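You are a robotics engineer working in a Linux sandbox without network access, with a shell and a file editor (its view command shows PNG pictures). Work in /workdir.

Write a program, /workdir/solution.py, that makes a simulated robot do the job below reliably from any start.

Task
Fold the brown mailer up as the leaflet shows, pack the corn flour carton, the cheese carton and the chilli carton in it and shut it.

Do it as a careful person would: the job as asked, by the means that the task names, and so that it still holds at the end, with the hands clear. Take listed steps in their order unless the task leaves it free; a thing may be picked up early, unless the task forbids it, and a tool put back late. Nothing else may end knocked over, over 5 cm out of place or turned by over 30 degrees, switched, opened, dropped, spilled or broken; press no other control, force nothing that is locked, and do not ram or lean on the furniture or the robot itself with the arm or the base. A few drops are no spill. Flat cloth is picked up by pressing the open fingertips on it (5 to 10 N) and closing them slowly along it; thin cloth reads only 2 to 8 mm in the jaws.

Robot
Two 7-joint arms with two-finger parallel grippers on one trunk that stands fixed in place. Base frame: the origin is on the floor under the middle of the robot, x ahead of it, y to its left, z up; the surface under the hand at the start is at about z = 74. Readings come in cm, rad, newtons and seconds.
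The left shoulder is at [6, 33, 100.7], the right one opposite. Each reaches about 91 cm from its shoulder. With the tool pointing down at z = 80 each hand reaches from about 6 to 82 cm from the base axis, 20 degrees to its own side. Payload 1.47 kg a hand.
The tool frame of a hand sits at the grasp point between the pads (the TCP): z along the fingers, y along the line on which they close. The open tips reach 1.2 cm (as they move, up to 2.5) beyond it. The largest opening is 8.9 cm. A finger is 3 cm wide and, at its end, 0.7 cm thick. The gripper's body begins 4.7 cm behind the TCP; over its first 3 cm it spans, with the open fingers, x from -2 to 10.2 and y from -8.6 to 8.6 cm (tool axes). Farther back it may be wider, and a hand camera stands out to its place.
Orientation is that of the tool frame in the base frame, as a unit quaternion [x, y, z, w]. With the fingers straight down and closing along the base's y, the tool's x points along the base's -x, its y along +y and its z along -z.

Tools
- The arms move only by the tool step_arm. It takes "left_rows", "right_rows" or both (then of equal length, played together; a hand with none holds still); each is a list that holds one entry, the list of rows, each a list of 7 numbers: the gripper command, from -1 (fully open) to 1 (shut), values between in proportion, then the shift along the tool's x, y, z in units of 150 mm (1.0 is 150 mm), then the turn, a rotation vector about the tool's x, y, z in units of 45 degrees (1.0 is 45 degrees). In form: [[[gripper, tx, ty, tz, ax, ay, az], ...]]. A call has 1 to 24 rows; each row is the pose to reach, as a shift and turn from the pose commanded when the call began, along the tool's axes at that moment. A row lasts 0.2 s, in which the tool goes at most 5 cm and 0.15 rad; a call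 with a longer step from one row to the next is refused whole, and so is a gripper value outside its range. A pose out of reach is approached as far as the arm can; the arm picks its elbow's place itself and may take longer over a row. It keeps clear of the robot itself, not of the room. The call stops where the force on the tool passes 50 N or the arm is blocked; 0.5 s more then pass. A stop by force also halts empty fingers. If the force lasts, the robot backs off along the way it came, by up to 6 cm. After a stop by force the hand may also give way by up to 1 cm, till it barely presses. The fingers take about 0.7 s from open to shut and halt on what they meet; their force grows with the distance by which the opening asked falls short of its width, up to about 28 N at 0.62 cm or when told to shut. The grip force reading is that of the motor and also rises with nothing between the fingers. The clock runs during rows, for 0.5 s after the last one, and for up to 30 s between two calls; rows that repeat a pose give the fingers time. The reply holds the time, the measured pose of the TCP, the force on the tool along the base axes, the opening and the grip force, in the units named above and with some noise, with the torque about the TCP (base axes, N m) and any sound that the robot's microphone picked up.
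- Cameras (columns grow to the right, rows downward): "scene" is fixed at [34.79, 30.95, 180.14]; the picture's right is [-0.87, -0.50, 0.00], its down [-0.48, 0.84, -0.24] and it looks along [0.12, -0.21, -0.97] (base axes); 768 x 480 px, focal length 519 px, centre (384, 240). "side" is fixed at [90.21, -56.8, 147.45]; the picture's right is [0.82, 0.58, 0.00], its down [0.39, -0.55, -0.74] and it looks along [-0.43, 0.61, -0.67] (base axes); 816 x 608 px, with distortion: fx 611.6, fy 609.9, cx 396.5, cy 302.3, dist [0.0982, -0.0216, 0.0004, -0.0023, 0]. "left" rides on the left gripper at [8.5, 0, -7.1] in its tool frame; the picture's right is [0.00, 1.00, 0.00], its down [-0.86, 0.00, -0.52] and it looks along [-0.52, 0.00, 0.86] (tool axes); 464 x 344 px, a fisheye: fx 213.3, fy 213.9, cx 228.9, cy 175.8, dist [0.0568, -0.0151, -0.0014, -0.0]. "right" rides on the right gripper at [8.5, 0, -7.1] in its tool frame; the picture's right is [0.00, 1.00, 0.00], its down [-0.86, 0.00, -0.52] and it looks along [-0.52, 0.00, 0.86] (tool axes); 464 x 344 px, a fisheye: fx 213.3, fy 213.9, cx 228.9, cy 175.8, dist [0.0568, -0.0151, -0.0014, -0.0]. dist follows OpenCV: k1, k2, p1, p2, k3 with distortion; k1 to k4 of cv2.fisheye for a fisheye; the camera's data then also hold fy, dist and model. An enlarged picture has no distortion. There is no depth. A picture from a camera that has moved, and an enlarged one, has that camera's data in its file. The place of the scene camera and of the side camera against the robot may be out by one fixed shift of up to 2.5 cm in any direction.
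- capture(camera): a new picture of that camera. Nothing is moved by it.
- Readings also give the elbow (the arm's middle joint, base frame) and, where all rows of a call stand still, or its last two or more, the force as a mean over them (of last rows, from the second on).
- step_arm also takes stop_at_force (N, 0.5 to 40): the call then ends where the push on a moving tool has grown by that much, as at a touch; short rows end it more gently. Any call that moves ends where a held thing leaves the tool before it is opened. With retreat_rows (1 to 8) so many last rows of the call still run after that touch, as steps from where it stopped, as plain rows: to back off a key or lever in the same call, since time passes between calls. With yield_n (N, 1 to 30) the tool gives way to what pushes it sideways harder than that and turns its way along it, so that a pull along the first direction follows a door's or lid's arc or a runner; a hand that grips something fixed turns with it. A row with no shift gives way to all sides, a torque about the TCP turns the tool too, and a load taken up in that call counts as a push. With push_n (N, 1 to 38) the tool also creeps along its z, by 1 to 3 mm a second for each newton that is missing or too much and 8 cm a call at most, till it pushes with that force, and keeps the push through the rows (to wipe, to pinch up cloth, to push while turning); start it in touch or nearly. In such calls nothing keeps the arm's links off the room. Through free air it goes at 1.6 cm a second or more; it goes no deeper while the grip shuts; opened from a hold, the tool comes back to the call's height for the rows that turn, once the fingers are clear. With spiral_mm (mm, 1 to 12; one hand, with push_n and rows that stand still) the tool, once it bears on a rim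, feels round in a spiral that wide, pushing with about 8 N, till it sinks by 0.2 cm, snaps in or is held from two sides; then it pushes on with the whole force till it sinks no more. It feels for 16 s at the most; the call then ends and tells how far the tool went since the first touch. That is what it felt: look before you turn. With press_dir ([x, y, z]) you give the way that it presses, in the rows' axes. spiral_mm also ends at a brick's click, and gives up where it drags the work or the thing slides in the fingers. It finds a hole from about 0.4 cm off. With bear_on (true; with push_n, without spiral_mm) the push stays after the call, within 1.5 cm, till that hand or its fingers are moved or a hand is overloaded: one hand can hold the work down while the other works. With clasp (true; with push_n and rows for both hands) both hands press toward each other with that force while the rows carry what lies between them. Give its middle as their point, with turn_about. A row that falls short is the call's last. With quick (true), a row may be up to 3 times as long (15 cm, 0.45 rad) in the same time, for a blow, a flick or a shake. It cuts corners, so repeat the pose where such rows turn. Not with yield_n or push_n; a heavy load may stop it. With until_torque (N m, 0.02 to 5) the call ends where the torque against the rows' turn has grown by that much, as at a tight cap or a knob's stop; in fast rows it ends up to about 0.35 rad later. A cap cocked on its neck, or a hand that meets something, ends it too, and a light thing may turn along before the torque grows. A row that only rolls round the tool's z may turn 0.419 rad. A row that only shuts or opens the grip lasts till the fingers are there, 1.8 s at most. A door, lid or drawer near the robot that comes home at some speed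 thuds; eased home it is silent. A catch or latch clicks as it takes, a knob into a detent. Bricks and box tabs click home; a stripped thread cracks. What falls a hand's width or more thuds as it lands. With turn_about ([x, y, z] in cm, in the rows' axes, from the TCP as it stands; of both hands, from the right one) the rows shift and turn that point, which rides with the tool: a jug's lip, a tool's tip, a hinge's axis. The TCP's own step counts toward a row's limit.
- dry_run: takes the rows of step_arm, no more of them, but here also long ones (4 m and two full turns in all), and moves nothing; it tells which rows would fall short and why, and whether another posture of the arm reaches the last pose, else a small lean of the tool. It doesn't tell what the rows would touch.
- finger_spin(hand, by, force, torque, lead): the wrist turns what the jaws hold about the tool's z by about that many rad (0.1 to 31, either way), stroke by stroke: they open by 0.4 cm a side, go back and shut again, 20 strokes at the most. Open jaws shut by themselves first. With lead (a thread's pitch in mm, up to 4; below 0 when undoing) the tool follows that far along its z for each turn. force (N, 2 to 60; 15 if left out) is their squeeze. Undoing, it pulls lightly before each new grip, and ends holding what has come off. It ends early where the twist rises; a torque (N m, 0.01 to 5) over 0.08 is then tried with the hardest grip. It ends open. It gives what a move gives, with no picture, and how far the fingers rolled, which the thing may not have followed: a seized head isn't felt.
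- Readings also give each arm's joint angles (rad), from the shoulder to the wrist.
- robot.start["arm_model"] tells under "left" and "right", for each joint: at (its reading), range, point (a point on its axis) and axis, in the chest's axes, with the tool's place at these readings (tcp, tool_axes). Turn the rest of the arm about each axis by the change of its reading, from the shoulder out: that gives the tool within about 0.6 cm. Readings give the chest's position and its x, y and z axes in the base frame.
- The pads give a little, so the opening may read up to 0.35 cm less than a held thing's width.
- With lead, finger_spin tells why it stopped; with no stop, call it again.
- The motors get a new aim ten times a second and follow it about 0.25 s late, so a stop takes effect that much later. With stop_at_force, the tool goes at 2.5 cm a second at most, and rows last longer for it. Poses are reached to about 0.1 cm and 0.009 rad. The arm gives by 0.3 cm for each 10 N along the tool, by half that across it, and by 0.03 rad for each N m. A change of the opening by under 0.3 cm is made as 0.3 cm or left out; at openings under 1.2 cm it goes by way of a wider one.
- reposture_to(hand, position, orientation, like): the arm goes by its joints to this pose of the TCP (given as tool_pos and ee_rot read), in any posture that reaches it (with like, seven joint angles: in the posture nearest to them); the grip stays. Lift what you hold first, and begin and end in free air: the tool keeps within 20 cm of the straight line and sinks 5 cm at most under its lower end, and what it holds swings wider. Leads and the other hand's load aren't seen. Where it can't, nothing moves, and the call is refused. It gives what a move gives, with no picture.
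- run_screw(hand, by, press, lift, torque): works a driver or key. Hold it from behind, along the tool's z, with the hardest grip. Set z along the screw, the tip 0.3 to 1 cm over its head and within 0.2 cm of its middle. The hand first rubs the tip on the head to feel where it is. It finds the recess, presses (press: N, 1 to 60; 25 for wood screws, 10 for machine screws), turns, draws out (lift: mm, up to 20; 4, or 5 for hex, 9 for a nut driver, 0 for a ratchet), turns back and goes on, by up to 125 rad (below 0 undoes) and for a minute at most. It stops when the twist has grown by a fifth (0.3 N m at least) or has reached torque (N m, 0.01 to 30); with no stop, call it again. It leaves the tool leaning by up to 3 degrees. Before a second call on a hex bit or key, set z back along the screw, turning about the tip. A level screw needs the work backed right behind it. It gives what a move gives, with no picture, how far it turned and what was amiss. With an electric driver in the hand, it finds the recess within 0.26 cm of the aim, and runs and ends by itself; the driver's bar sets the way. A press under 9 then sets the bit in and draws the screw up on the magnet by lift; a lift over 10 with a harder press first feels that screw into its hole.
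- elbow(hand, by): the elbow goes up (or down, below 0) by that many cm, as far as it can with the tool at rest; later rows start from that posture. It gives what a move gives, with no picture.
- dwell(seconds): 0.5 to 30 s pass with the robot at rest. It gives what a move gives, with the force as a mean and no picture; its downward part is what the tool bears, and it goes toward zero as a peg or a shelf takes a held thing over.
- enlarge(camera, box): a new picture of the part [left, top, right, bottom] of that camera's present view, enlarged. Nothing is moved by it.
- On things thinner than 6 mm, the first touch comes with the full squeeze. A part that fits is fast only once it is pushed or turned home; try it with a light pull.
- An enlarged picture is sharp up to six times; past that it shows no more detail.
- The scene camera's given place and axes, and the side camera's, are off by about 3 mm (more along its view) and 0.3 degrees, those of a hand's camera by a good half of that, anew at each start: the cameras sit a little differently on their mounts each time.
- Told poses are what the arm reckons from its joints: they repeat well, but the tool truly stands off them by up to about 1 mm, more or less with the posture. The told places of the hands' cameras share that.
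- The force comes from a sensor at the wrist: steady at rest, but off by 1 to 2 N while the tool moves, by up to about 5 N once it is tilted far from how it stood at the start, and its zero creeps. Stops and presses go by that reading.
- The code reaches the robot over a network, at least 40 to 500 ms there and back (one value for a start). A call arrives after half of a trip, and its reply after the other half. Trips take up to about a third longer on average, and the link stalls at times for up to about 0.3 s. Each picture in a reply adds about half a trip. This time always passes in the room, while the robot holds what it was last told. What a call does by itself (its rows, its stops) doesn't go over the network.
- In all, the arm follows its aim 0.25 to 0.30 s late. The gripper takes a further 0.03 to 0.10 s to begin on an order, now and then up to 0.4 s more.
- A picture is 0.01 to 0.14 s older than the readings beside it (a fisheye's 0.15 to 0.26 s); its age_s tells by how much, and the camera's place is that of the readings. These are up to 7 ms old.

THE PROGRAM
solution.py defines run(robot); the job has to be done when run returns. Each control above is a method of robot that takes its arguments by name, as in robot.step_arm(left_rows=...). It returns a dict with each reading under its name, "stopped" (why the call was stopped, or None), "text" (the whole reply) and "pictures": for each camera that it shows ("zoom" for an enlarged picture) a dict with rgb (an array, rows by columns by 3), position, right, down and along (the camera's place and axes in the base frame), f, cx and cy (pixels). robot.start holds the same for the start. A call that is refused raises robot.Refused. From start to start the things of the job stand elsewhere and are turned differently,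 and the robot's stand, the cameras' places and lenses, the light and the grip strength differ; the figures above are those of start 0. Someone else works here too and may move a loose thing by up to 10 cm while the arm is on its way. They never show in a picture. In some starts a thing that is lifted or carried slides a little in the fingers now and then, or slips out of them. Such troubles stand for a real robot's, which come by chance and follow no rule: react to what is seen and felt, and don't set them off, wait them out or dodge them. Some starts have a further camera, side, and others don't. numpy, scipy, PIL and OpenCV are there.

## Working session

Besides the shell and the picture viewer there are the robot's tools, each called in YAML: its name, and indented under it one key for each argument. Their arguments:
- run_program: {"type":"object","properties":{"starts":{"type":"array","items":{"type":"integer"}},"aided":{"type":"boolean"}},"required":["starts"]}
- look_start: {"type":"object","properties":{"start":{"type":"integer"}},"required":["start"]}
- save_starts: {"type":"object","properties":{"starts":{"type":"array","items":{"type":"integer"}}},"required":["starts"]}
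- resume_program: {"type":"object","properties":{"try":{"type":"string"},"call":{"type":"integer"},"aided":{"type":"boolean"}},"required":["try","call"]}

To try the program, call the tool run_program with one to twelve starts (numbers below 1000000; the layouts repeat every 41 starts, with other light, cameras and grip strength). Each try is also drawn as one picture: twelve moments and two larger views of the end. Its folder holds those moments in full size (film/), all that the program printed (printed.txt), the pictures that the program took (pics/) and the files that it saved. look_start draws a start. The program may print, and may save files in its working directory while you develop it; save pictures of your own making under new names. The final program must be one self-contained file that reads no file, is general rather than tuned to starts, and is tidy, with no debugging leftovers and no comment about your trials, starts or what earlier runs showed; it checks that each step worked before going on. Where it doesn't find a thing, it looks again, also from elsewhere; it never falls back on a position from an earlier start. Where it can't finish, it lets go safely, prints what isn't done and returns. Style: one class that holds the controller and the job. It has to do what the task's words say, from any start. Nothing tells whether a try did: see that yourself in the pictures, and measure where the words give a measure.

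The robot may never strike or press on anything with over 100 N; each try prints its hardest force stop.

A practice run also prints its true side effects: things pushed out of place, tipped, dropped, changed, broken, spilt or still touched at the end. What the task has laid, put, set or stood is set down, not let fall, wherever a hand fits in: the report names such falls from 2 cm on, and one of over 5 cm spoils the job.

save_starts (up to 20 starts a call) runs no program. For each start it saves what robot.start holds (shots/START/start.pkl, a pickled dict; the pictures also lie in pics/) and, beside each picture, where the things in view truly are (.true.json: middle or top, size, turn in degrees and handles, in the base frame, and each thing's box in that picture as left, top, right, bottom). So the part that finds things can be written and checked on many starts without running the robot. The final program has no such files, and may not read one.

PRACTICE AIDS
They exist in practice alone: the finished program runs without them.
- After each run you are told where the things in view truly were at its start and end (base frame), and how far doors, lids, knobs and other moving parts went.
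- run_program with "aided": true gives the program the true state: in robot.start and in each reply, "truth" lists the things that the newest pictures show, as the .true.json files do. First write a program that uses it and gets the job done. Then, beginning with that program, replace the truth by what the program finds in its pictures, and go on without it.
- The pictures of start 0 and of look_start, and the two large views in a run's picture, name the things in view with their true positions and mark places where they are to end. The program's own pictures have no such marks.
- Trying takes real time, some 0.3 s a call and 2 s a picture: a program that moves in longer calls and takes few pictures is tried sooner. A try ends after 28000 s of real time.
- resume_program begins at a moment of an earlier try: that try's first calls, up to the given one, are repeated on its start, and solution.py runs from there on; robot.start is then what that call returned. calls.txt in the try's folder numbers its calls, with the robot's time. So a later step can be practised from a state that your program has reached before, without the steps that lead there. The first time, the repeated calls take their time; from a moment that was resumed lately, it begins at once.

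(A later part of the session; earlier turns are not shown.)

```bash
cd /workdir; sed -n 1,380p src/d_job.py
```

```text
    # ---------------------------------------------------------------- finding the things

    def upright(self, hand, inward=0.0):
        """Fingers down in the base frame, the camera turned inward from the robot's side."""
        return rot(Z, -self.SIDE[hand] * inward) @ np.diag([-1.0, 1, -1])

    def overview(self, x, y):
        self.play({hand: [(vec(x, -side * y, self.table + 27), self.upright(hand), 0)]
                   for hand, side in self.SIDE.items()}, hold=1)
        return [self.view(hand) for hand in self.HANDS]

    def survey(self):
        for hand in self.HANDS:
            self.untwist(hand)
        views = []
        for x, y in ((35, 22), (50, 34), (45, 14)):
            views += self.overview(x, y)
            self.edge = self.edge or self.find_edge(views)
            faces = self.mailer_faces(self.angles)
            guess, _ = self.search(faces, 'card', views, (self.edge + 18, 4, 0), (20, 28, 180), (2, 2, 6))
            self.pose, share = self.fit(lambda _: faces, guess, (3, 3, 8), 'card', views)
            if all([share > 0.6] + [self.find_carton(name, views) for name in self.CARTONS]):
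                return
        raise RuntimeError('the mailer and the three cartons were not all found')

    def find_carton(self, name, views, near=None, span=14):
        faces = self.carton_faces(name)
        guess, spans = ((self.edge + 28, 2, 0), (26, 58, 80)) if near is None else ((*near[:2], 0), (span, span, 80))
        guess, score = self.search(faces, name, views, guess, spans, (2, 2, 20))
        pose, share = max((self.fit(lambda _: faces, guess + (0, 0, turn), (3, 3, 20), name, views, (8, 6, 4, 3))
                           for turn in (0, 45, 90, 135)), key=lambda found: found[1])
        found = score > 0.2 and share > 0.45
        if found:
            self.cartons[name] = pose
        return found

    def locate(self, *hands):
        """Looks at the mailer and updates its pose and the angles of the panels that are free to swing."""
        def build(values):
            return self.mailer_faces({**self.angles, **dict(zip(self.loose, values))})

        def fit_from(pose):
            return self.fit(build, [*pose, *(self.angles[name] for name in self.loose)],
                            [2, 2, 6, *self.loose.values()], 'card', views, (20, 14, 14, 9, 6, 4, 3))

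        views = self.views = [self.view(hand) for hand in hands]
        values, share = fit_from(self.pose)
        if share < 0.65:
            guess, _ = self.search(self.mailer_faces(self.angles), 'card', views, self.pose, (14, 14, 42), (2, 2, 6))
            values, share = max((values, share), fit_from(guess), key=lambda found: found[1])
        if share < 0.4:
            raise RuntimeError('the mailer was lost from sight')
        self.pose = values[:3]
        self.angles.update(zip(self.loose, values[3:]))

    def shows_instead(self, angles):
        """Whether the last look shows card where it would only be if panels had these angles."""
        found = []
        for view in self.views:
            feared, hoped = (self.silhouette(view, self.mailer_faces({**self.angles, **change}), self.pose)
                             for change in (angles, {}))
            telling = (cv2.erode(feared, np.ones((3, 3))) > cv2.dilate(hoped, np.ones((7, 7)))) & view['lit']
            found.extend(self.tint(view, 'card')[telling])
        return len(found) > 30 and np.mean(found) > 0.5

    def expect(self, angles, doubt=None):
        """Notes the angles that panels should now have; with a doubt, the next looks measure them."""
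        self.angles.update(angles)
        for name in angles:
            self.loose.pop(name, None)
            if doubt:
                self.loose[name] = doubt

    # ---------------------------------------------------------------- cartons

    def pick(self, name, stretch=False):
        """Grips the carton across its width and returns the hand; to stretch, it leans toward the robot."""
        width = self.CARTONS[name][1]
        for _ in range(5):
            before = self.cartons[name]
            hand = 'left' if before[1] > self.pose[1] else 'right'
            place, axes = self.grasp_pose(hand, name, stretch)
            self.play({hand: [(place + 14 * Z, axes, width + 3)]}, hold=1)
            if not self.find_carton(name, [self.view(hand)], before):
                self.stand_by(hand)
                if not self.find_carton(name, [self.view(either) for either in self.HANDS]):
                    self.find_carton(name, self.overview(self.edge + 22, 34))
                continue
            place, axes = self.grasp_pose(hand, name, stretch)
            if np.linalg.norm((self.cartons[name] - before)[:2]) > 3:
                continue
            self.play({hand: [(place + 9 * Z, axes), place + 2.5 * Z]}, hold=1)
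            aligned = np.linalg.norm(self.tip(hand) - place - 2.5 * Z) < 1.2 and np.allclose(self.axes[hand], axes, atol=0.15)
            if aligned and not self.play({hand: [place]}, stop_at_force=5):
                self.set_jaws(hand, width + 0.6, hold=1)
                self.set_jaws(hand, width - 0.3, hold=4)
                if self.holds(hand, name):
                    self.picked_at = place
                    return hand
                self.set_jaws(hand, width + 3)
            self.play({hand: [self.tip(hand) + 12 * Z]})
            self.stand_by(hand)
        raise RuntimeError(f'the {name} carton could not be picked up')

    def grasp_pose(self, hand, name, stretch):
        x, y, yaw = self.cartons[name]
        inward = (15 - self.SIDE[hand] * yaw) % 180 - 15
        axes = self.upright(hand, inward)
        lean = -self.LEAN if stretch and inward > 80 else self.LEAN
        return vec(x, y, self.table + 0.7) + self.OFF_MIDDLE * axes[:, 0], axes @ rot(Y, -lean)

    def holds(self, hand, name):
        return self.width(hand) > self.CARTONS[name][1] - 0.2 and self.reading[hand + '_gripper_force'] > 4

    def blank_goal(self):
        """Where the flat blank is worked on: within reach, with its front wall on the table."""
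        x = max(self.edge + 11.3, min(self.edge + 15.5, 47.5))
        return vec(x, ramp(x, (51, 56), (-3, -9)), -90)

    def parking_cost(self, name, places):
        """Grows as a carton at these places would lie in the way of the folding or out of easy reach."""
        goal = self.blank_goal()
        rim = np.concatenate([face[0, ::2] for face in self.mailer_faces(self.angles).values()])
        slide = self.placed(self.BLANK_MIDDLE, goal) - self.placed(self.BLANK_MIDDLE, self.pose)
        swept = np.concatenate([self.placed(rim, self.pose) + k * slide for k in np.linspace(0, 1, 5)])[:, :2]
        others = np.array([pose[:2] for other, pose in self.cartons.items() if other != name])
        to_blank, to_others = (np.linalg.norm(places[:, None] - things, axis=2).min(1) for things in (swept, others))
        reach = np.hypot(places[:, 0] - 6, abs(places[:, 1]) - 33)
        lacks = (36 - abs(places[:, 1] - goal[1]), 8 - to_blank, 12 - to_others, reach - 61, 27 - reach)
        return np.maximum(lacks, 0).sum(0)

    def clear_table(self):
        """Puts the cartons that lie in the way of the folding aside."""
        for name in sorted(self.CARTONS, key=lambda name: -abs(self.cartons[name][1])):
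            for _ in range(4):
                here = self.cartons[name][:2]
                ys = np.arange(32, 50 if here[1] > self.pose[1] else 45) * np.sign(here[1] - self.pose[1])
                places = self.grid(np.arange(self.edge + 8, self.edge + 38, 2), ys, 0).reshape(-1, 3)[:, :2]
                costs = self.parking_cost(name, places)
                if self.parking_cost(name, here[None])[0] < costs.min() + 1:
                    break
                self.park(name, places[(costs + 0.02 * np.linalg.norm(places - here, axis=1)).argmin()])

    def park(self, name, where):
        hand = self.pick(name, stretch=True)
        place = vec(*where, self.table + 0.7) + self.OFF_MIDDLE * self.upright(hand, 20)[:, 0]
        axes = self.upright(hand, 20) @ rot(Y, math.copysign(self.LEAN, self.axes[hand][2, 0]))
        self.play({hand: [self.tip(hand) + 3.2 * Z, (place + 3.2 * Z, axes), place + 1.2 * Z]}, speed=14)
        if self.holds(hand, name):
            self.play({hand: [place - 0.1 * Z]}, stop_at_force=3)
            self.cartons[name] = vec(*where, -self.SIDE[hand] * 20)
        self.set_jaws(hand, self.CARTONS[name][1] + 3)
        self.play({hand: [place + 18 * Z]}, hold=1)
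        view = self.view(hand)
        self.find_carton(name, [view], where) or self.find_carton(name, [view])

    def pack(self, name, across):
        """Lays the carton in the box, this far to the right of its middle."""
        for _ in range(4):
            hand = self.pick(name)
            holder, goal = self.OTHER[hand], self.SIDE[hand] * across
            self.shift(hand, 3.2 * Z)
            self.steady_box(holder)
            self.lay_in(hand, name, np.clip(goal, -2.7, 2.7))
            now = self.find_in_box(hand, name)
            for _ in range(3):
                if now is not None and abs(goal) > 2.7 and abs(goal) - now * np.sign(goal) > 0.45:
                    self.slide_aside(hand, now, goal, self.CARTONS[name][1])
                    now = self.find_in_box(hand, name)
            self.shift(holder, vec(4, 0, 8))
            for either in self.HANDS:
                self.stand_by(either)
            if now is not None:
                return
        raise RuntimeError(f'the {name} carton could not be laid in the box')

    def steady_box(self, hand):
        """Rests the fingertips on this hand's side wall."""
        for _ in range(3):
            self.locate(hand)
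            self.move(hand, (vec(15, -1.5, 13), rot(Y, 45) @ self.ACROSS, 0), vec(10.05, -1.5, 7.8))
            self.settle(hand, 10)
            if abs(self.at(hand)[2] - 7.1) < 0.6:
                return
            self.shift(hand, vec(4, 0, 8))
            self.stand_by(hand)
        raise RuntimeError('the box could not be steadied')

    def lay_in(self, hand, name, x):
        """Carries the carton low over the table, lifts it over the wall and lowers it until it bears."""
        before, over = vec(17, -0.6, 8.5), vec(x, -0.6, 8.5)
        self.move(hand, (vec(21, -0.6, 3.9), rot(X, self.LEAN) @ self.ACROSS), speed=14)
        if self.holds(hand, name):
            self.move(hand, before, over, speed=14)
        if self.holds(hand, name):
            self.move(hand, over - 5.2 * Z, stop_at_force=4)
            self.settle(hand, 5)
            if self.at(hand)[2] > 2 and self.holds(hand, name):
                self.move(hand, over, before, vec(26, -0.6, 2.5), speed=14)
                self.settle(hand, 5)
        self.cartons[name] = vec(*self.tip(hand)[:2], self.pose[2] + 90)
        self.set_jaws(hand, self.CARTONS[name][1] + 0.6)

    def find_in_box(self, hand, name):
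        """Where the carton lies across the box, or None if it is not in it."""
        length, width, height = self.CARTONS[name]
        self.move(hand, self.at(hand) * (1, 0, 0) + 13 * Z, (None, None, 0), hold=2)
        self.locate(hand)
        view, xs = self.views[0], np.arange(-10, 10.01, 0.1)
        floor = self.grid(xs * self.SIDE[hand], np.arange(-5.5, 6.01, 0.1), height + 0.3)
        cover = self.sample(self.tint(view, name), self.project(view, self.placed(floor, self.pose))).sum(1)
        area = np.convolve(cover, np.ones(int(5 * width) * 2 + 1), 'same') / 100
        return xs[area.argmax()] if area.max() > 0.3 * length * width else None

    def slide_aside(self, hand, now, goal, width):
        """Pushes the carton toward a side wall with the back of a finger."""
        way = np.sign(goal)
        behind = np.clip(now - way * (width / 2 + 1.9), -6, 6)
        self.move(hand, vec(behind, -0.2, 9), vec(behind, -0.2, 2.6))
        self.settle(hand, 5)
        self.shift(hand, 0.5 * Z, (goal - way * (width / 2 + 1.4) - behind) * X, speed=6)
        self.shift(hand, vec(-0.5 * way, -0.5, 3))

    # ---------------------------------------------------------------- sliding the blank

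    def slide_blank(self, goal):
        """Slides and turns the blank on the table under both hands' fingertips, stroke by stroke."""
        for _ in range(12):
            self.locate(*self.HANDS)
            turn = wrap(goal[2] - self.pose[2])
            travel = self.placed(self.BLANK_MIDDLE, goal) - self.placed(self.BLANK_MIDDLE, self.pose)
            if abs(turn) < 3 and np.linalg.norm(travel) < 1.2:
                return
            turn = 0 if abs(turn) > 40 and np.linalg.norm(travel) > 6 else np.clip(1.1 * turn, -44, 44)
            pivot, middle = self.placed(1.5 * Y, self.pose), self.placed(self.BLANK_MIDDLE, self.pose)
            starts = {hand: (pivot - rot(Z, -turn / 2) @ Y * 11 * side, rot(Z, -turn / 2) @ self.upright(hand, 24))
                      for hand, side in self.SIDE.items()}
            self.play({hand: [(place + 16 * Z, axes, self.OPEN), place - 0.3 * Z] for hand, (place, axes) in starts.items()})
            self.play({hand: [None] for hand in self.HANDS}, hold=6, push_n=10)
            self.play({hand: [(middle + rot(Z, k * turn) @ (self.tip(hand) - middle) + 1.1 * k * travel,
                               rot(Z, k * turn) @ self.axes[hand]) for k in np.linspace(0.25, 1, 4)]
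                       for hand in self.HANDS}, speed=6, hold=1, push_n=10)
            turned = middle + rot(Z, 0.9 * turn) @ (self.placed(0 * Y, self.pose) - middle) + travel
            self.pose = vec(*turned[:2], self.pose[2] + 0.9 * turn)
            self.play({hand: [self.tip(hand) + 10 * Z,
                              (vec(max(self.pose[0], 38), self.pose[1] - 22 * side, self.table + 22), self.upright(hand), 0)]
                       for hand, side in self.SIDE.items()}, hold=1)
        raise RuntimeError('the blank could not be slid into place')

    # ---------------------------------------------------------------- front and back wall

    def hold_base(self, hand, x, opening):
        self.bear_on(hand, x, 0.5, rot(X, 5) @ self.ACROSS, opening)

    def hold_flap(self, hand):
        self.bear_on(hand, 20.5, 0, rot(Y, 35) @ self.ALONG, self.OPEN)

    def let_up(self, hand):
        self.shift(hand, vec(0, -1, 13))
        self.stand_by(hand)

    def raise_lid(self, hand):
        """Leaves the hand pinching its wing of the lid, with the lid and the back wall upright."""
        holder = self.OTHER[hand]
        for squeeze in (6.4, 6.4, 7.2, 7.2, 8):
            self.hold_base(holder, 2, self.OPEN)
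            self.stand_by(hand)
            self.locate(hand)
            if self.peel(hand, squeeze) and self.scoop_lid(hand):
                self.expect({'back': 90, 'lid': 0}, 4)
                return
            self.shift(hand, vec(4, 0, 8))
            self.stand_by(hand)
            self.let_up(holder)
            self.expect({'back': 6}, 8)
            self.locate(*self.HANDS)
        raise RuntimeError('the lid could not be lifted off the table')

    def peel(self, hand, squeeze):
        """Lifts the lid by friction on its wing's far edge, so that the back crease takes a first set."""
        slant = rot(Z, -19.5)
        outward, axes = slant @ Y, slant @ rot(Z, 2) @ rot(X, -3.5) @ self.ALONG
        pad = axes @ self.far_pad(self.OPEN, 0.2, 1.35)
        edge = vec(12.4, 23.7, 0) - 1.35 * slant @ X
        self.move(hand, (edge + 1.2 * outward + 8 * Z - pad, axes, self.OPEN), edge + 1.2 * outward + Z - pad, hold=3)
        free = self.force(hand)
        self.move(hand, edge + 1.2 * outward - 0.5 * Z - pad, speed=1, stop_at_force=2)
        edge[2] = (self.at(hand) + pad)[2] - 0.02
        gap, push = 0.8, 0
        while push < squeeze:
            gap -= 0.2 if push < 2 else 0.12
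            if gap < -1.4:
                return False
            self.move(hand, edge + gap * outward - pad, hold=3)
            push = (self.force(hand) - free) @ outward
        crease = vec(0, 6.4, edge[2])
        arm = edge + gap * outward - crease
        self.move(hand, *[crease + rot(X, a) @ (arm - ramp(a, (0, 12), (0, 0.15)) * Y) - pad for a in range(2, 49, 2)], hold=3)
        push = (self.force(hand) - free) @ rot(X, 48) @ outward
        self.shift(hand, vec(0, 2, 2))
        return push > 1.5

    def scoop_lid(self, hand):
        """Gets a finger under the lifted wing, swings the lid upright and pinches the wing."""
        def pose(angle, radius, opening=self.OPEN):
            late = ramp(angle, (25, 75), (0, 1))
            axes = rot(Z, 17 * (1 - late)) @ rot(Y, 45 * late) @ self.ALONG
            contact = vec(11.8 + 2.4 * late, 6.4, 0.15) + rot(X, angle) @ Y * (radius - 1.3 * late)
            return contact - axes @ self.far_pad(opening, 2.7 + 0.7 * late, 1.5 * (1 - late)), axes, opening

        place, axes, _ = pose(11, 19)
        self.move(hand, (place + 6 * Z, axes), place, hold=3)
        free = self.force(hand)
        for radius in np.arange(18.2, 16, -0.2):
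            self.move(hand, pose(11, radius), hold=3)
            if (self.force(hand) - free)[1] > 2.5:
                break
        else:
            return False
        self.move(hand, *[pose(a, radius) for a in (14, 17, 20, *range(25, 91, 5))], speed=12, hold=1)
        self.move(hand, *[pose(90, radius, opening) for opening in (7, 5, 3, 1.5, 0)], hold=4)
        return self.pinches_card(hand)

    def pinches_card(self, hand):
        return 0.12 < self.width(hand) < 0.7

    def start_front_crease(self, hand):
        """Holds the front wall down and lifts the rest of the blank by the pinched wing."""
        holder = self.OTHER[hand]
        self.let_up(holder)
        self.locate(holder)
        self.bear_on(holder, 4, -9.4, self.ACROSS, self.OPEN, 20)
        start = self.at(hand)
        arc = [start + 12.6 * (rot(X, a) @ Y - Y) for a in range(0, 69, 4)]
        self.move(hand, *arc[1:], *arc[:7:-1], speed=12, hold=1)
        self.shift(holder, vec(1, -3, 6), vec(12, 0, 12))
        self.move(hand, *arc[6::-2], speed=8, hold=1)
        self.stand_by(holder)
        self.expect({'front': 32}, 10)
        self.locate(holder)
        self.hold_base(holder, 5, 0)
        self.set_jaws(hand, 3, hold=1)
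        self.shift(hand, vec(7, 0, 7))
        self.stand_by(hand)
        self.expect({'back': 39}, 10)
        self.locate(hand)
        if min(self.angles['front'], self.angles['back']) < 15:
            raise RuntimeError('the front and back crease took no set')

    def fold_front(self, hand):
        """Folds the front wall far over the base, so that it springs back to nearly upright."""
        def pose(angle, gap=0.0):
            axes = rot(X, ramp(angle, (30, 100), (12, 0))) @ self.ACROSS
            radius = ramp(angle, (30, 70, 100, 130), (6.3, 6, 4.8, 5.4)) + gap
            contact = vec(7.3, -6.4, 0.15) + rot(-X, angle) @ vec(0, -radius, -0.15)
            return contact - axes @ vec(-1.55, 0, -ramp(angle, (30, 70, 95), (2.2, 1.5, 0))), axes

        if self.pose[0] < 43:
            self.let_up(self.OTHER[hand])
            self.slide_blank(vec(min(45, self.edge + 23), -3, -90))
            self.hold_base(self.OTHER[hand], 5, 0)
            self.locate(hand)
        self.move(hand, vec(10, -15, 12), pose(28, 1.7))
        self.move(hand, *map(pose, range(30, 133, 6)), speed=6, hold=1)
        self.move(hand, *map(pose, range(136, 177, 4)), speed=6, stop_at_force=11)
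        self.move(hand, *map(pose, np.linspace(140, 75, 8)), pose(70, 1)[0] + 9 * Z, speed=10)
        self.stand_by(hand)
        self.expect({'front': 71}, 10)

    def fold_back(self, hand):
        """The same for the back wall: first by the wing, then by the wall itself."""
        def pose(angle, inward=0.0, gap=0.0):
            axes = rot(X, -15 * inward) @ rot(Y, 45 * (1 - inward)) @ self.ALONG
            normal = rot(X, angle) @ Z
            contact = vec(12.6 - 6.4 * inward, 6.4, 0.15) + rot(X, angle) @ vec(0, 13 - 7.5 * inward, -0.15 - gap)
            depth = ramp(angle, (70, 95), (2.5, 0))
            lead = max(normal @ axes @ vec(a, b, -depth) for a in (-1.6, 1.6) for b in (-0.65, 0.65))
            return contact - lead * normal, axes

        self.let_up(self.OTHER[hand])
```

```bash
cd /workdir; sed -n 380,720p src/d_job.py
```

```text
        self.let_up(self.OTHER[hand])
        self.hold_flap(self.OTHER[hand])
        self.locate(hand)
        first = self.angles['back'] - 10
        place, axes = pose(first, gap=1)
        self.move(hand, (vec(24, 6, 18), axes), place + vec(9, 0, 4), place)
        self.move(hand, *map(pose, np.linspace(first, 120, 16)), speed=12)
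        inward = [pose(120 + 5 * k, k) for k in np.linspace(0, 1, 7)]
        self.move(hand, *inward, speed=10, hold=1)
        self.move(hand, *[pose(a, 1) for a in range(130, 171, 4)], speed=6, stop_at_force=11)
        self.move(hand, pose(135, 1), *inward[::-1], *map(pose, range(112, 63, -8)), speed=15)
        self.shift(hand, vec(9, 0, 6))
        self.stand_by(hand)
        self.expect({'back': 73}, 10)
        self.locate(hand)
        if min(self.angles['front'], self.angles['back']) < 55:
            raise RuntimeError('the front and back wall do not stay up')

    # ---------------------------------------------------------------- ears and side walls

    def fold_ear(self, hand, wall):
        """Folds the ear nearly flat on its wall, so that it springs back to a right angle."""
        end = 1 if wall == 'back' else -1
        up = rot(X, end * self.angles[wall]) @ Y * end
        inward = end * np.cross(X, up)
        crease = vec(10.5, 6.4 * end, 0.15) + 2.8 * up

        def pose(angle, gap=0.0):
            axes = rot(Z, -end * ramp(angle, (70, 160), (0, 35))) @ rot(Y, 50) @ self.ACROSS
            cos, sin = math.cos(math.radians(angle)), math.sin(math.radians(angle))
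            normal = cos * inward - sin * X
            lead = 0.15 + gap + abs(normal @ axes[:, :2]) @ (1.6, 0.65)
            return crease + 4.2 * (cos * X + sin * inward) - lead * normal, axes

        (place, axes), steep = pose(-10, 1.5), rot(Y, 30) @ self.ACROSS
        self.move(hand, (place + vec(8, 0, 9), steep, 0), (place + vec(4, 0, 3), axes), place)
        self.move(hand, *map(pose, np.linspace(-10, 175, 17)), speed=10, hold=1)
        self.move(hand, *map(pose, np.linspace(155, 70, 6)), (pose(70)[0] + vec(4, 0, 5), steep), speed=15)
        self.expect({f'{hand} {wall} ear': 85})
        if wall in self.loose:
            self.expect({wall: min(self.angles[wall], 57)}, 8)

    def fold_ears(self, hand):
        """Folds all four ears. The hand ends gripping the front wall."""
        for worker in (hand, self.OTHER[hand]):
            if worker != hand:
                self.pinch_front(hand, 15)
                self.let_up(worker)
                self.locate(worker)
            for wall in ('front', 'back'):
                for _ in range(3):
                    self.fold_ear(worker, wall)
                    self.stand_by(worker)
                    self.locate(worker)
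                    if not self.shows_instead({f'{worker} {wall} ear': 5}):
                        break
                else:
                    raise RuntimeError(f'the {worker} {wall} ear could not be folded')

    def right_back_wall(self, hand):
        """Pushes the back wall up again, which the work on its ears has let sag."""
        def pose(angle):
            return vec(11.2, 7.15, 0.15) + rot(X, angle) @ vec(0, 10, -0.15), rot(Y, 50) @ self.ALONG

        self.move(hand, (vec(23, 8, 13), pose(0)[1]), pose(35)[0] + vec(9, 0, 5), pose(35))
        self.move(hand, *map(pose, np.linspace(35, 96, 8)), speed=10, hold=2)
        self.move(hand, pose(80), pose(70), pose(65)[0] + vec(10, 0, 6), speed=10)
        self.stand_by(hand)
        self.expect({'back': 71}, 8)

    def pinch_front(self, hand, lean=0):
        """Grips the front wall from above and holds it at this lean, which keeps the box in place."""
        axes = rot(X, lean) @ rot(Y, 20) @ self.ALONG
        grip = vec(6, -6.4, 0.15) + rot(X, lean) @ Z * 2.85
        for _ in range(3):
            self.locate(hand)
            sag = 90 - lean - self.angles['front']
            aside, opening = -0.07 * sag * Y, ramp(sag, (0, 15), (6, self.OPEN))
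            self.move(hand, (grip + aside - 13 * axes[:, 2], axes, opening), grip + aside)
            self.move(hand, *[(grip + k * aside, None, k * opening) for k in np.linspace(0.85, 0, 7)], hold=4)
            if self.pinches_card(hand):
                self.expect({'front': 90 - lean})
                return
            self.let_go_front(hand)
            self.stand_by(hand)
        raise RuntimeError('the front wall could not be gripped')

    def let_go_front(self, hand):
        self.set_jaws(hand, 4, hold=2)
        self.shift(hand, vec(3, 0, 9))

    def roll_pose(self, outer, inner):
        """Jaws astride the side flap, with its outer wall and its inner wall at these angles."""
        def ray(angle):
            return rot(-Y, angle) @ X

        knee = vec(10.82, 0, 0.15) + 6.51 * ray(outer) + 0.68 * ray(outer + inner / 2)
        contact = knee + ramp(inner, (90, 150), (4.4, 5.8)) * ray(outer + inner) + 0.15 * ray(outer + inner - 90)
        tilt = rot(Y, ramp(inner, (0, 60, 90, 135, 180), (45, 45, 36, 14, 0)))
        across = tilt @ X
        contact = contact + across * 0.65 * np.clip(-4 * ray(outer + inner + 90) @ across, 0, 1)
        opening = np.clip((10.97 - contact[0]) / across[0], 0, min(ramp(inner, (0, 60), (0, 7)), 8.5))
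        axes = tilt @ rot(Z, ramp(outer, (35, 83), (-35, 0))) @ self.ACROSS
        return contact + across * opening / 2 - tilt @ Z * self.shortening(opening), axes, opening

    def raise_side(self, hand):
        """The other hand tips the box so that a finger gets under the side flap, which it then folds up."""
        holder = self.OTHER[hand]
        place, axes = self.at(holder), self.attitude(holder)
        heel, tip = 10.9 * X, rot(Y, 8)
        for _ in range(3):
            self.move(hand, (vec(28, -2, 14), *self.roll_pose(0, 0)[1:]), vec(28, 0, 1.5))
            self.move(holder, (heel + tip @ (place - heel), tip @ axes), hold=1)
            self.move(hand, vec(22.3, 0, 1.5), speed=8)
            self.move(holder, (place, axes), hold=1)
            self.move(hand, *[self.roll_pose(a, 0) for a in range(20, 98, 7)], speed=10, hold=1)
            self.move(hand, *[self.roll_pose(a, 0) for a in range(84, 35, -12)], vec(27, 0, 14), speed=12)
            self.stand_by(hand)
            self.expect({f'{hand} outer': 50}, 10)
            self.locate(hand)
            if not self.shows_instead({f'{hand} outer': 0}):
                self.expect({f'{hand} outer': self.angles[f'{hand} outer']})
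                return
        raise RuntimeError(f'the {hand} side wall could not be raised')

    def raise_sides(self, hand):
        """Raises both side flaps while front and back still lean, so that the ears cannot catch on them."""
        other = self.OTHER[hand]
        self.right_back_wall(hand)
        self.raise_side(hand)
        self.let_go_front(other)
        self.stand_by(other)
        self.expect({'front': 72}, 8)
        self.pinch_front(hand, 15)
        self.locate(other)
        self.raise_side(other)

    def start_roll(self, hand):
        """Stands the outer wall up and bends the inner wall over between the jaws."""
        self.move(hand, (vec(27, -1, 14), *self.roll_pose(0, 0)[1:]), self.roll_pose(30, 0))
        self.move(hand, *[self.roll_pose(a, 0) for a in range(41, 91, 7)], speed=10, hold=1)
        self.move(hand, *[self.roll_pose(90, a) for a in range(10, 61, 10)], speed=8, hold=1)
        self.lower_elbow(hand)

    def clamp_ears(self, hand):
        """Presses on this side's two ears and draws them together, which stands both their walls up."""
        self.let_go_front(hand)
        self.move(hand, (vec(10.7, -2, 12), self.ALONG, self.OPEN), vec(10.7, 0, 9), vec(10.7, 0, 6.8))
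        self.press(hand, 11, 6)
        self.press(hand, 11, 2, *[(None, None, opening) for opening in np.linspace(8.5, 5.6, 12)])

    def lock_side(self, hand):
        """Rolls the inner wall in and squeezes the double wall, with the gripper's body pressing its tabs home."""
        clicks = self.clicks
        self.move(hand, *[self.roll_pose(90, a) for a in range(70, 161, 10)], speed=8, hold=1)
        for force in (26, 30, 33, 33):
            self.move(hand, (vec(9.9, 0.3, 1.9), rot(X, 24) @ self.ACROSS, 2.2), speed=5, hold=1)
            self.move(hand, (vec(10.48, 0.3, 1.9), None, 0), hold=4)
            self.set_jaws(hand, 1.3, hold=2)
            self.settle(hand, 10)
            self.press(hand, force, 4)
            self.press(hand, force, 2, *[(None, None, opening) for opening in (1, 0.7, 0.4, 0)])
            self.press(hand, force, 8, (None, None, 1))
            self.set_jaws(hand, 2.5, hold=2)
            if self.clicks > clicks:
                break
        self.shift(hand, vec(0, -0.5, 3), speed=12)
        self.move(hand, (vec(10.5, -2, 10), self.ACROSS), speed=12)
        self.stand_by(hand)
        self.expect({f'{hand} {panel}': 90 for panel in ('outer', 'top', 'inner', 'front ear', 'back ear')})
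        self.expect({'front': 90, 'back': 89})
        self.locate(hand)
        if self.shows_instead({f'{hand} outer': 52, f'{hand} top': 50, f'{hand} inner': 60}):
            raise RuntimeError(f'the {hand} side wall did not lock')

    def first_side(self, hand):
        holder = self.OTHER[hand]
        self.start_roll(hand)
        self.clamp_ears(holder)
        self.lock_side(hand)
        self.shift(holder, 9 * Z, speed=8)
        self.stand_by(holder)

    def second_side(self, hand):
        holder = self.OTHER[hand]
        self.pinch_front(holder)
        self.locate(hand)
        self.start_roll(hand)
        self.lock_side(hand)
        self.let_go_front(holder)
        self.stand_by(holder)

    # ---------------------------------------------------------------- the lid

    def lid_corner(self, lid):
        """The crease between lid and tuck; the lid's angle is 0 upright and 90 shut."""
        return vec(0, 6.4, 6.67) + rot(X, lid) @ Z * 12.43

    def crease_tuck(self, hand):
        """Pinches the tuck and turns it far over, while the lid leans back to spare the wrist."""
        slanted = rot(Y, 55) @ self.ALONG

        def pose(tuck, lid=0.0, gap=0.0):
            turn = rot(X, tuck + lid)
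            return self.lid_corner(lid) + 5 * X + turn @ (3.2 * Z - gap * slanted[:, 2]), turn @ slanted

        lid = self.angles['lid']
        self.move(hand, vec(24, -2, 28), (*pose(0, lid, 9), 6), pose(0, lid))
        self.move(hand, (*pose(0), 0), hold=4)
        if not self.pinches_card(hand):
            raise RuntimeError('the tuck could not be gripped')
        self.move(hand, *[pose(a, ramp(a, (50, 128), (0, -30))) for a in np.linspace(0, 128, 16)], speed=12, hold=1)
        self.move(hand, *[pose(a, ramp(a, (70, 128), (4, -30))) for a in np.linspace(128, 70, 7)], (None, None, 3), hold=2)
        self.move(hand, pose(70, 0, 7))
        self.stand_by(hand)
        self.expect({'tuck': 65}, 10)

    def crease_wing(self, hand):
        """Folds the wing nearly flat on the lid between the jaws, so that it springs back to a right angle."""
        axes = rot(Y, 72) @ self.ALONG

        def pose(angle, gap=0.0):
            cos, sin = math.cos(math.radians(angle)), math.sin(math.radians(angle))
            contact = vec(9.68, 6.4, 12.9) + 4.1 * vec(cos, -sin, 0) + (0.15 + gap) * vec(sin, cos, 0)
            contact += vec(0.5 * sin, 0.65 * np.clip(4 * cos, 0, 1), 0)
            opening = max(0, 6.55 + ramp(angle, (90, 150), (0.6, 0)) - contact[1])
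            return contact + Y * opening / 2 + axes[:, 2] * self.shortening(opening), axes, opening

        place = pose(-12, 0.8)[0]
        self.move(hand, (place + vec(10, 0, 6), axes, 0), place)
        self.move(hand, *map(pose, np.linspace(-12, 165, 17)), speed=8, hold=3)
        self.move(hand, *map(pose, np.linspace(155, 75, 6)), pose(75)[0] + vec(9, 0, 3), speed=10)
        self.stand_by(hand)
        self.expect({f'{hand} wing': 88}, 8)

    def crease_flaps(self):
        for hand in ('right', 'left'):
            holder = self.OTHER[hand]
            self.pinch_front(holder)
            self.locate(hand)
            if hand == 'right':
                self.crease_tuck(hand)
            self.crease_wing(hand)
            self.let_go_front(holder)
            self.stand_by(holder)

    def corner_pose(self, lid, tuck, radius, slack=0.0, opening=None):
        """Jaws astride the lid's corner: one fingertip on the lid, the other at this radius on the tuck."""
        tilt = max(0, lid - 43)
        rear, slope = math.radians(lid - tilt), math.radians(lid - tilt + tuck - 90)
        depth = radius * math.sin(slope) - 0.15 * math.cos(slope)
        back = max(depth, 0) * math.tan(rear) + 0.15 / math.cos(rear) + slack
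        opening = opening or back + radius * math.cos(slope) + 0.15 * math.sin(slope)
        place = self.lid_corner(lid) + rot(X, tilt) @ vec(0, back - opening / 2, -depth - self.shortening(opening))
        return place, rot(X, tilt) @ self.ALONG, opening

    def shut(self, hand):
        """Carries the lid down by its corner with the tuck bent in, then presses it home."""
        def carried(lid, opening=None):
            stages = (6, 30, 45, 73)
            return self.corner_pose(lid, ramp(lid, stages, (92, 122, 125, 125)), ramp(lid, stages, (4.7, 4, 3.4, 3.1)),
                                    opening=opening)

        def pushed(lid, tilt, radius):
            axes = rot(X, tilt) @ self.ALONG
            return vec(0, 6.4, 6.67) + rot(X, lid) @ vec(0, 0.15, radius) - axes @ self.far_pad(7.5, 0), axes

        self.locate(*self.HANDS)
        place, axes, opening = self.corner_pose(0, 62, 4.7, 1.8)
        self.move(hand, (vec(20, -3, 29), axes, opening), place + 6 * Z, place)
        self.move(hand, self.corner_pose(3, 78, 4.7, 0.8), self.corner_pose(6, 92, 4.7, 0.3), speed=5, hold=1)
        self.move(hand, *map(carried, np.linspace(10, 73, 15)), speed=6, hold=2)
        self.move(hand, carried(73, 6), carried(73, 7.5), speed=4, hold=1)
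        self.move(hand, pushed(76, 20, 8.2), pushed(82, 8, 8.6), pushed(88, 3, 9), speed=5, hold=1)
        self.press(hand, 10, 8)
        if self.at(hand)[2] > 5.9:
            self.press(hand, 16, 8)
        home = self.at(hand)[2] < 5.9
        self.shift(hand, 12 * Z, speed=8)
        self.stand_by(hand)
        self.expect({'lid': 90}, 15)
        self.expect({'tuck': 90, 'left wing': 90, 'right wing': 90})
        self.locate(*self.HANDS)
        if not home or self.angles['lid'] < 82:
            raise RuntimeError('the lid does not stay shut')

    # ---------------------------------------------------------------- the job

    def steps(self):
        return [
            ('finding the things', self.survey),
            ('putting the cartons aside', self.clear_table),
            ('turning the blank', lambda: self.slide_blank(self.blank_goal())),
            ('raising the lid', lambda: self.raise_lid('right')),
            ('creasing the front wall', lambda: self.start_front_crease('right')),
            ('folding the front wall', lambda: self.fold_front('right')),
            ('folding the back wall', lambda: self.fold_back('right')),
            ('folding the ears', lambda: self.fold_ears('right')),
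            ('raising the side walls', lambda: self.raise_sides('left')),
            ('rolling the right side wall', lambda: self.first_side('right')),
            ('rolling the left side wall', lambda: self.second_side('left')),
            ('packing the corn flour', lambda: self.pack('corn flour', -6.2)),
            ('packing the cheese', lambda: self.pack('cheese', 6.45)),
            ('packing the chilli', lambda: self.pack('chilli', 0.25)),
            ('folding the tuck and the wings', self.crease_flaps),
            ('shutting the lid', lambda: self.shut('right')),
        ]

    def let_go(self):
        for hand in self.HANDS:
            try:
                self.sync(hand)
                if any(self.holds(hand, name) for name in self.CARTONS):
                    self.play({hand: [vec(*place[:2], self.table + 9) for place in (self.tip(hand), self.picked_at)]}, speed=8)
                    self.play({hand: [self.picked_at]}, stop_at_force=4)
                self.set_jaws(hand, min(self.OPEN, self.width(hand) + 1))
                self.play({hand: [self.tip(hand) - 8 * self.axes[hand][:, 2]]}, speed=8)
            except (RuntimeError, self.robot.Refused) as trouble:
                print(f'The {hand} hand could not draw back: {trouble}')

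    def work(self):
        steps = self.steps()
        for done, (_, step) in enumerate(steps):
            try:
                step()
            except (RuntimeError, self.robot.Refused) as trouble:
                self.let_go()
                print(f'Gave up: {trouble}. Not done: ' + ', '.join(name for name, _ in steps[done:]) + '.')
                return
        print('The mailer is folded, packed and shut.')
```

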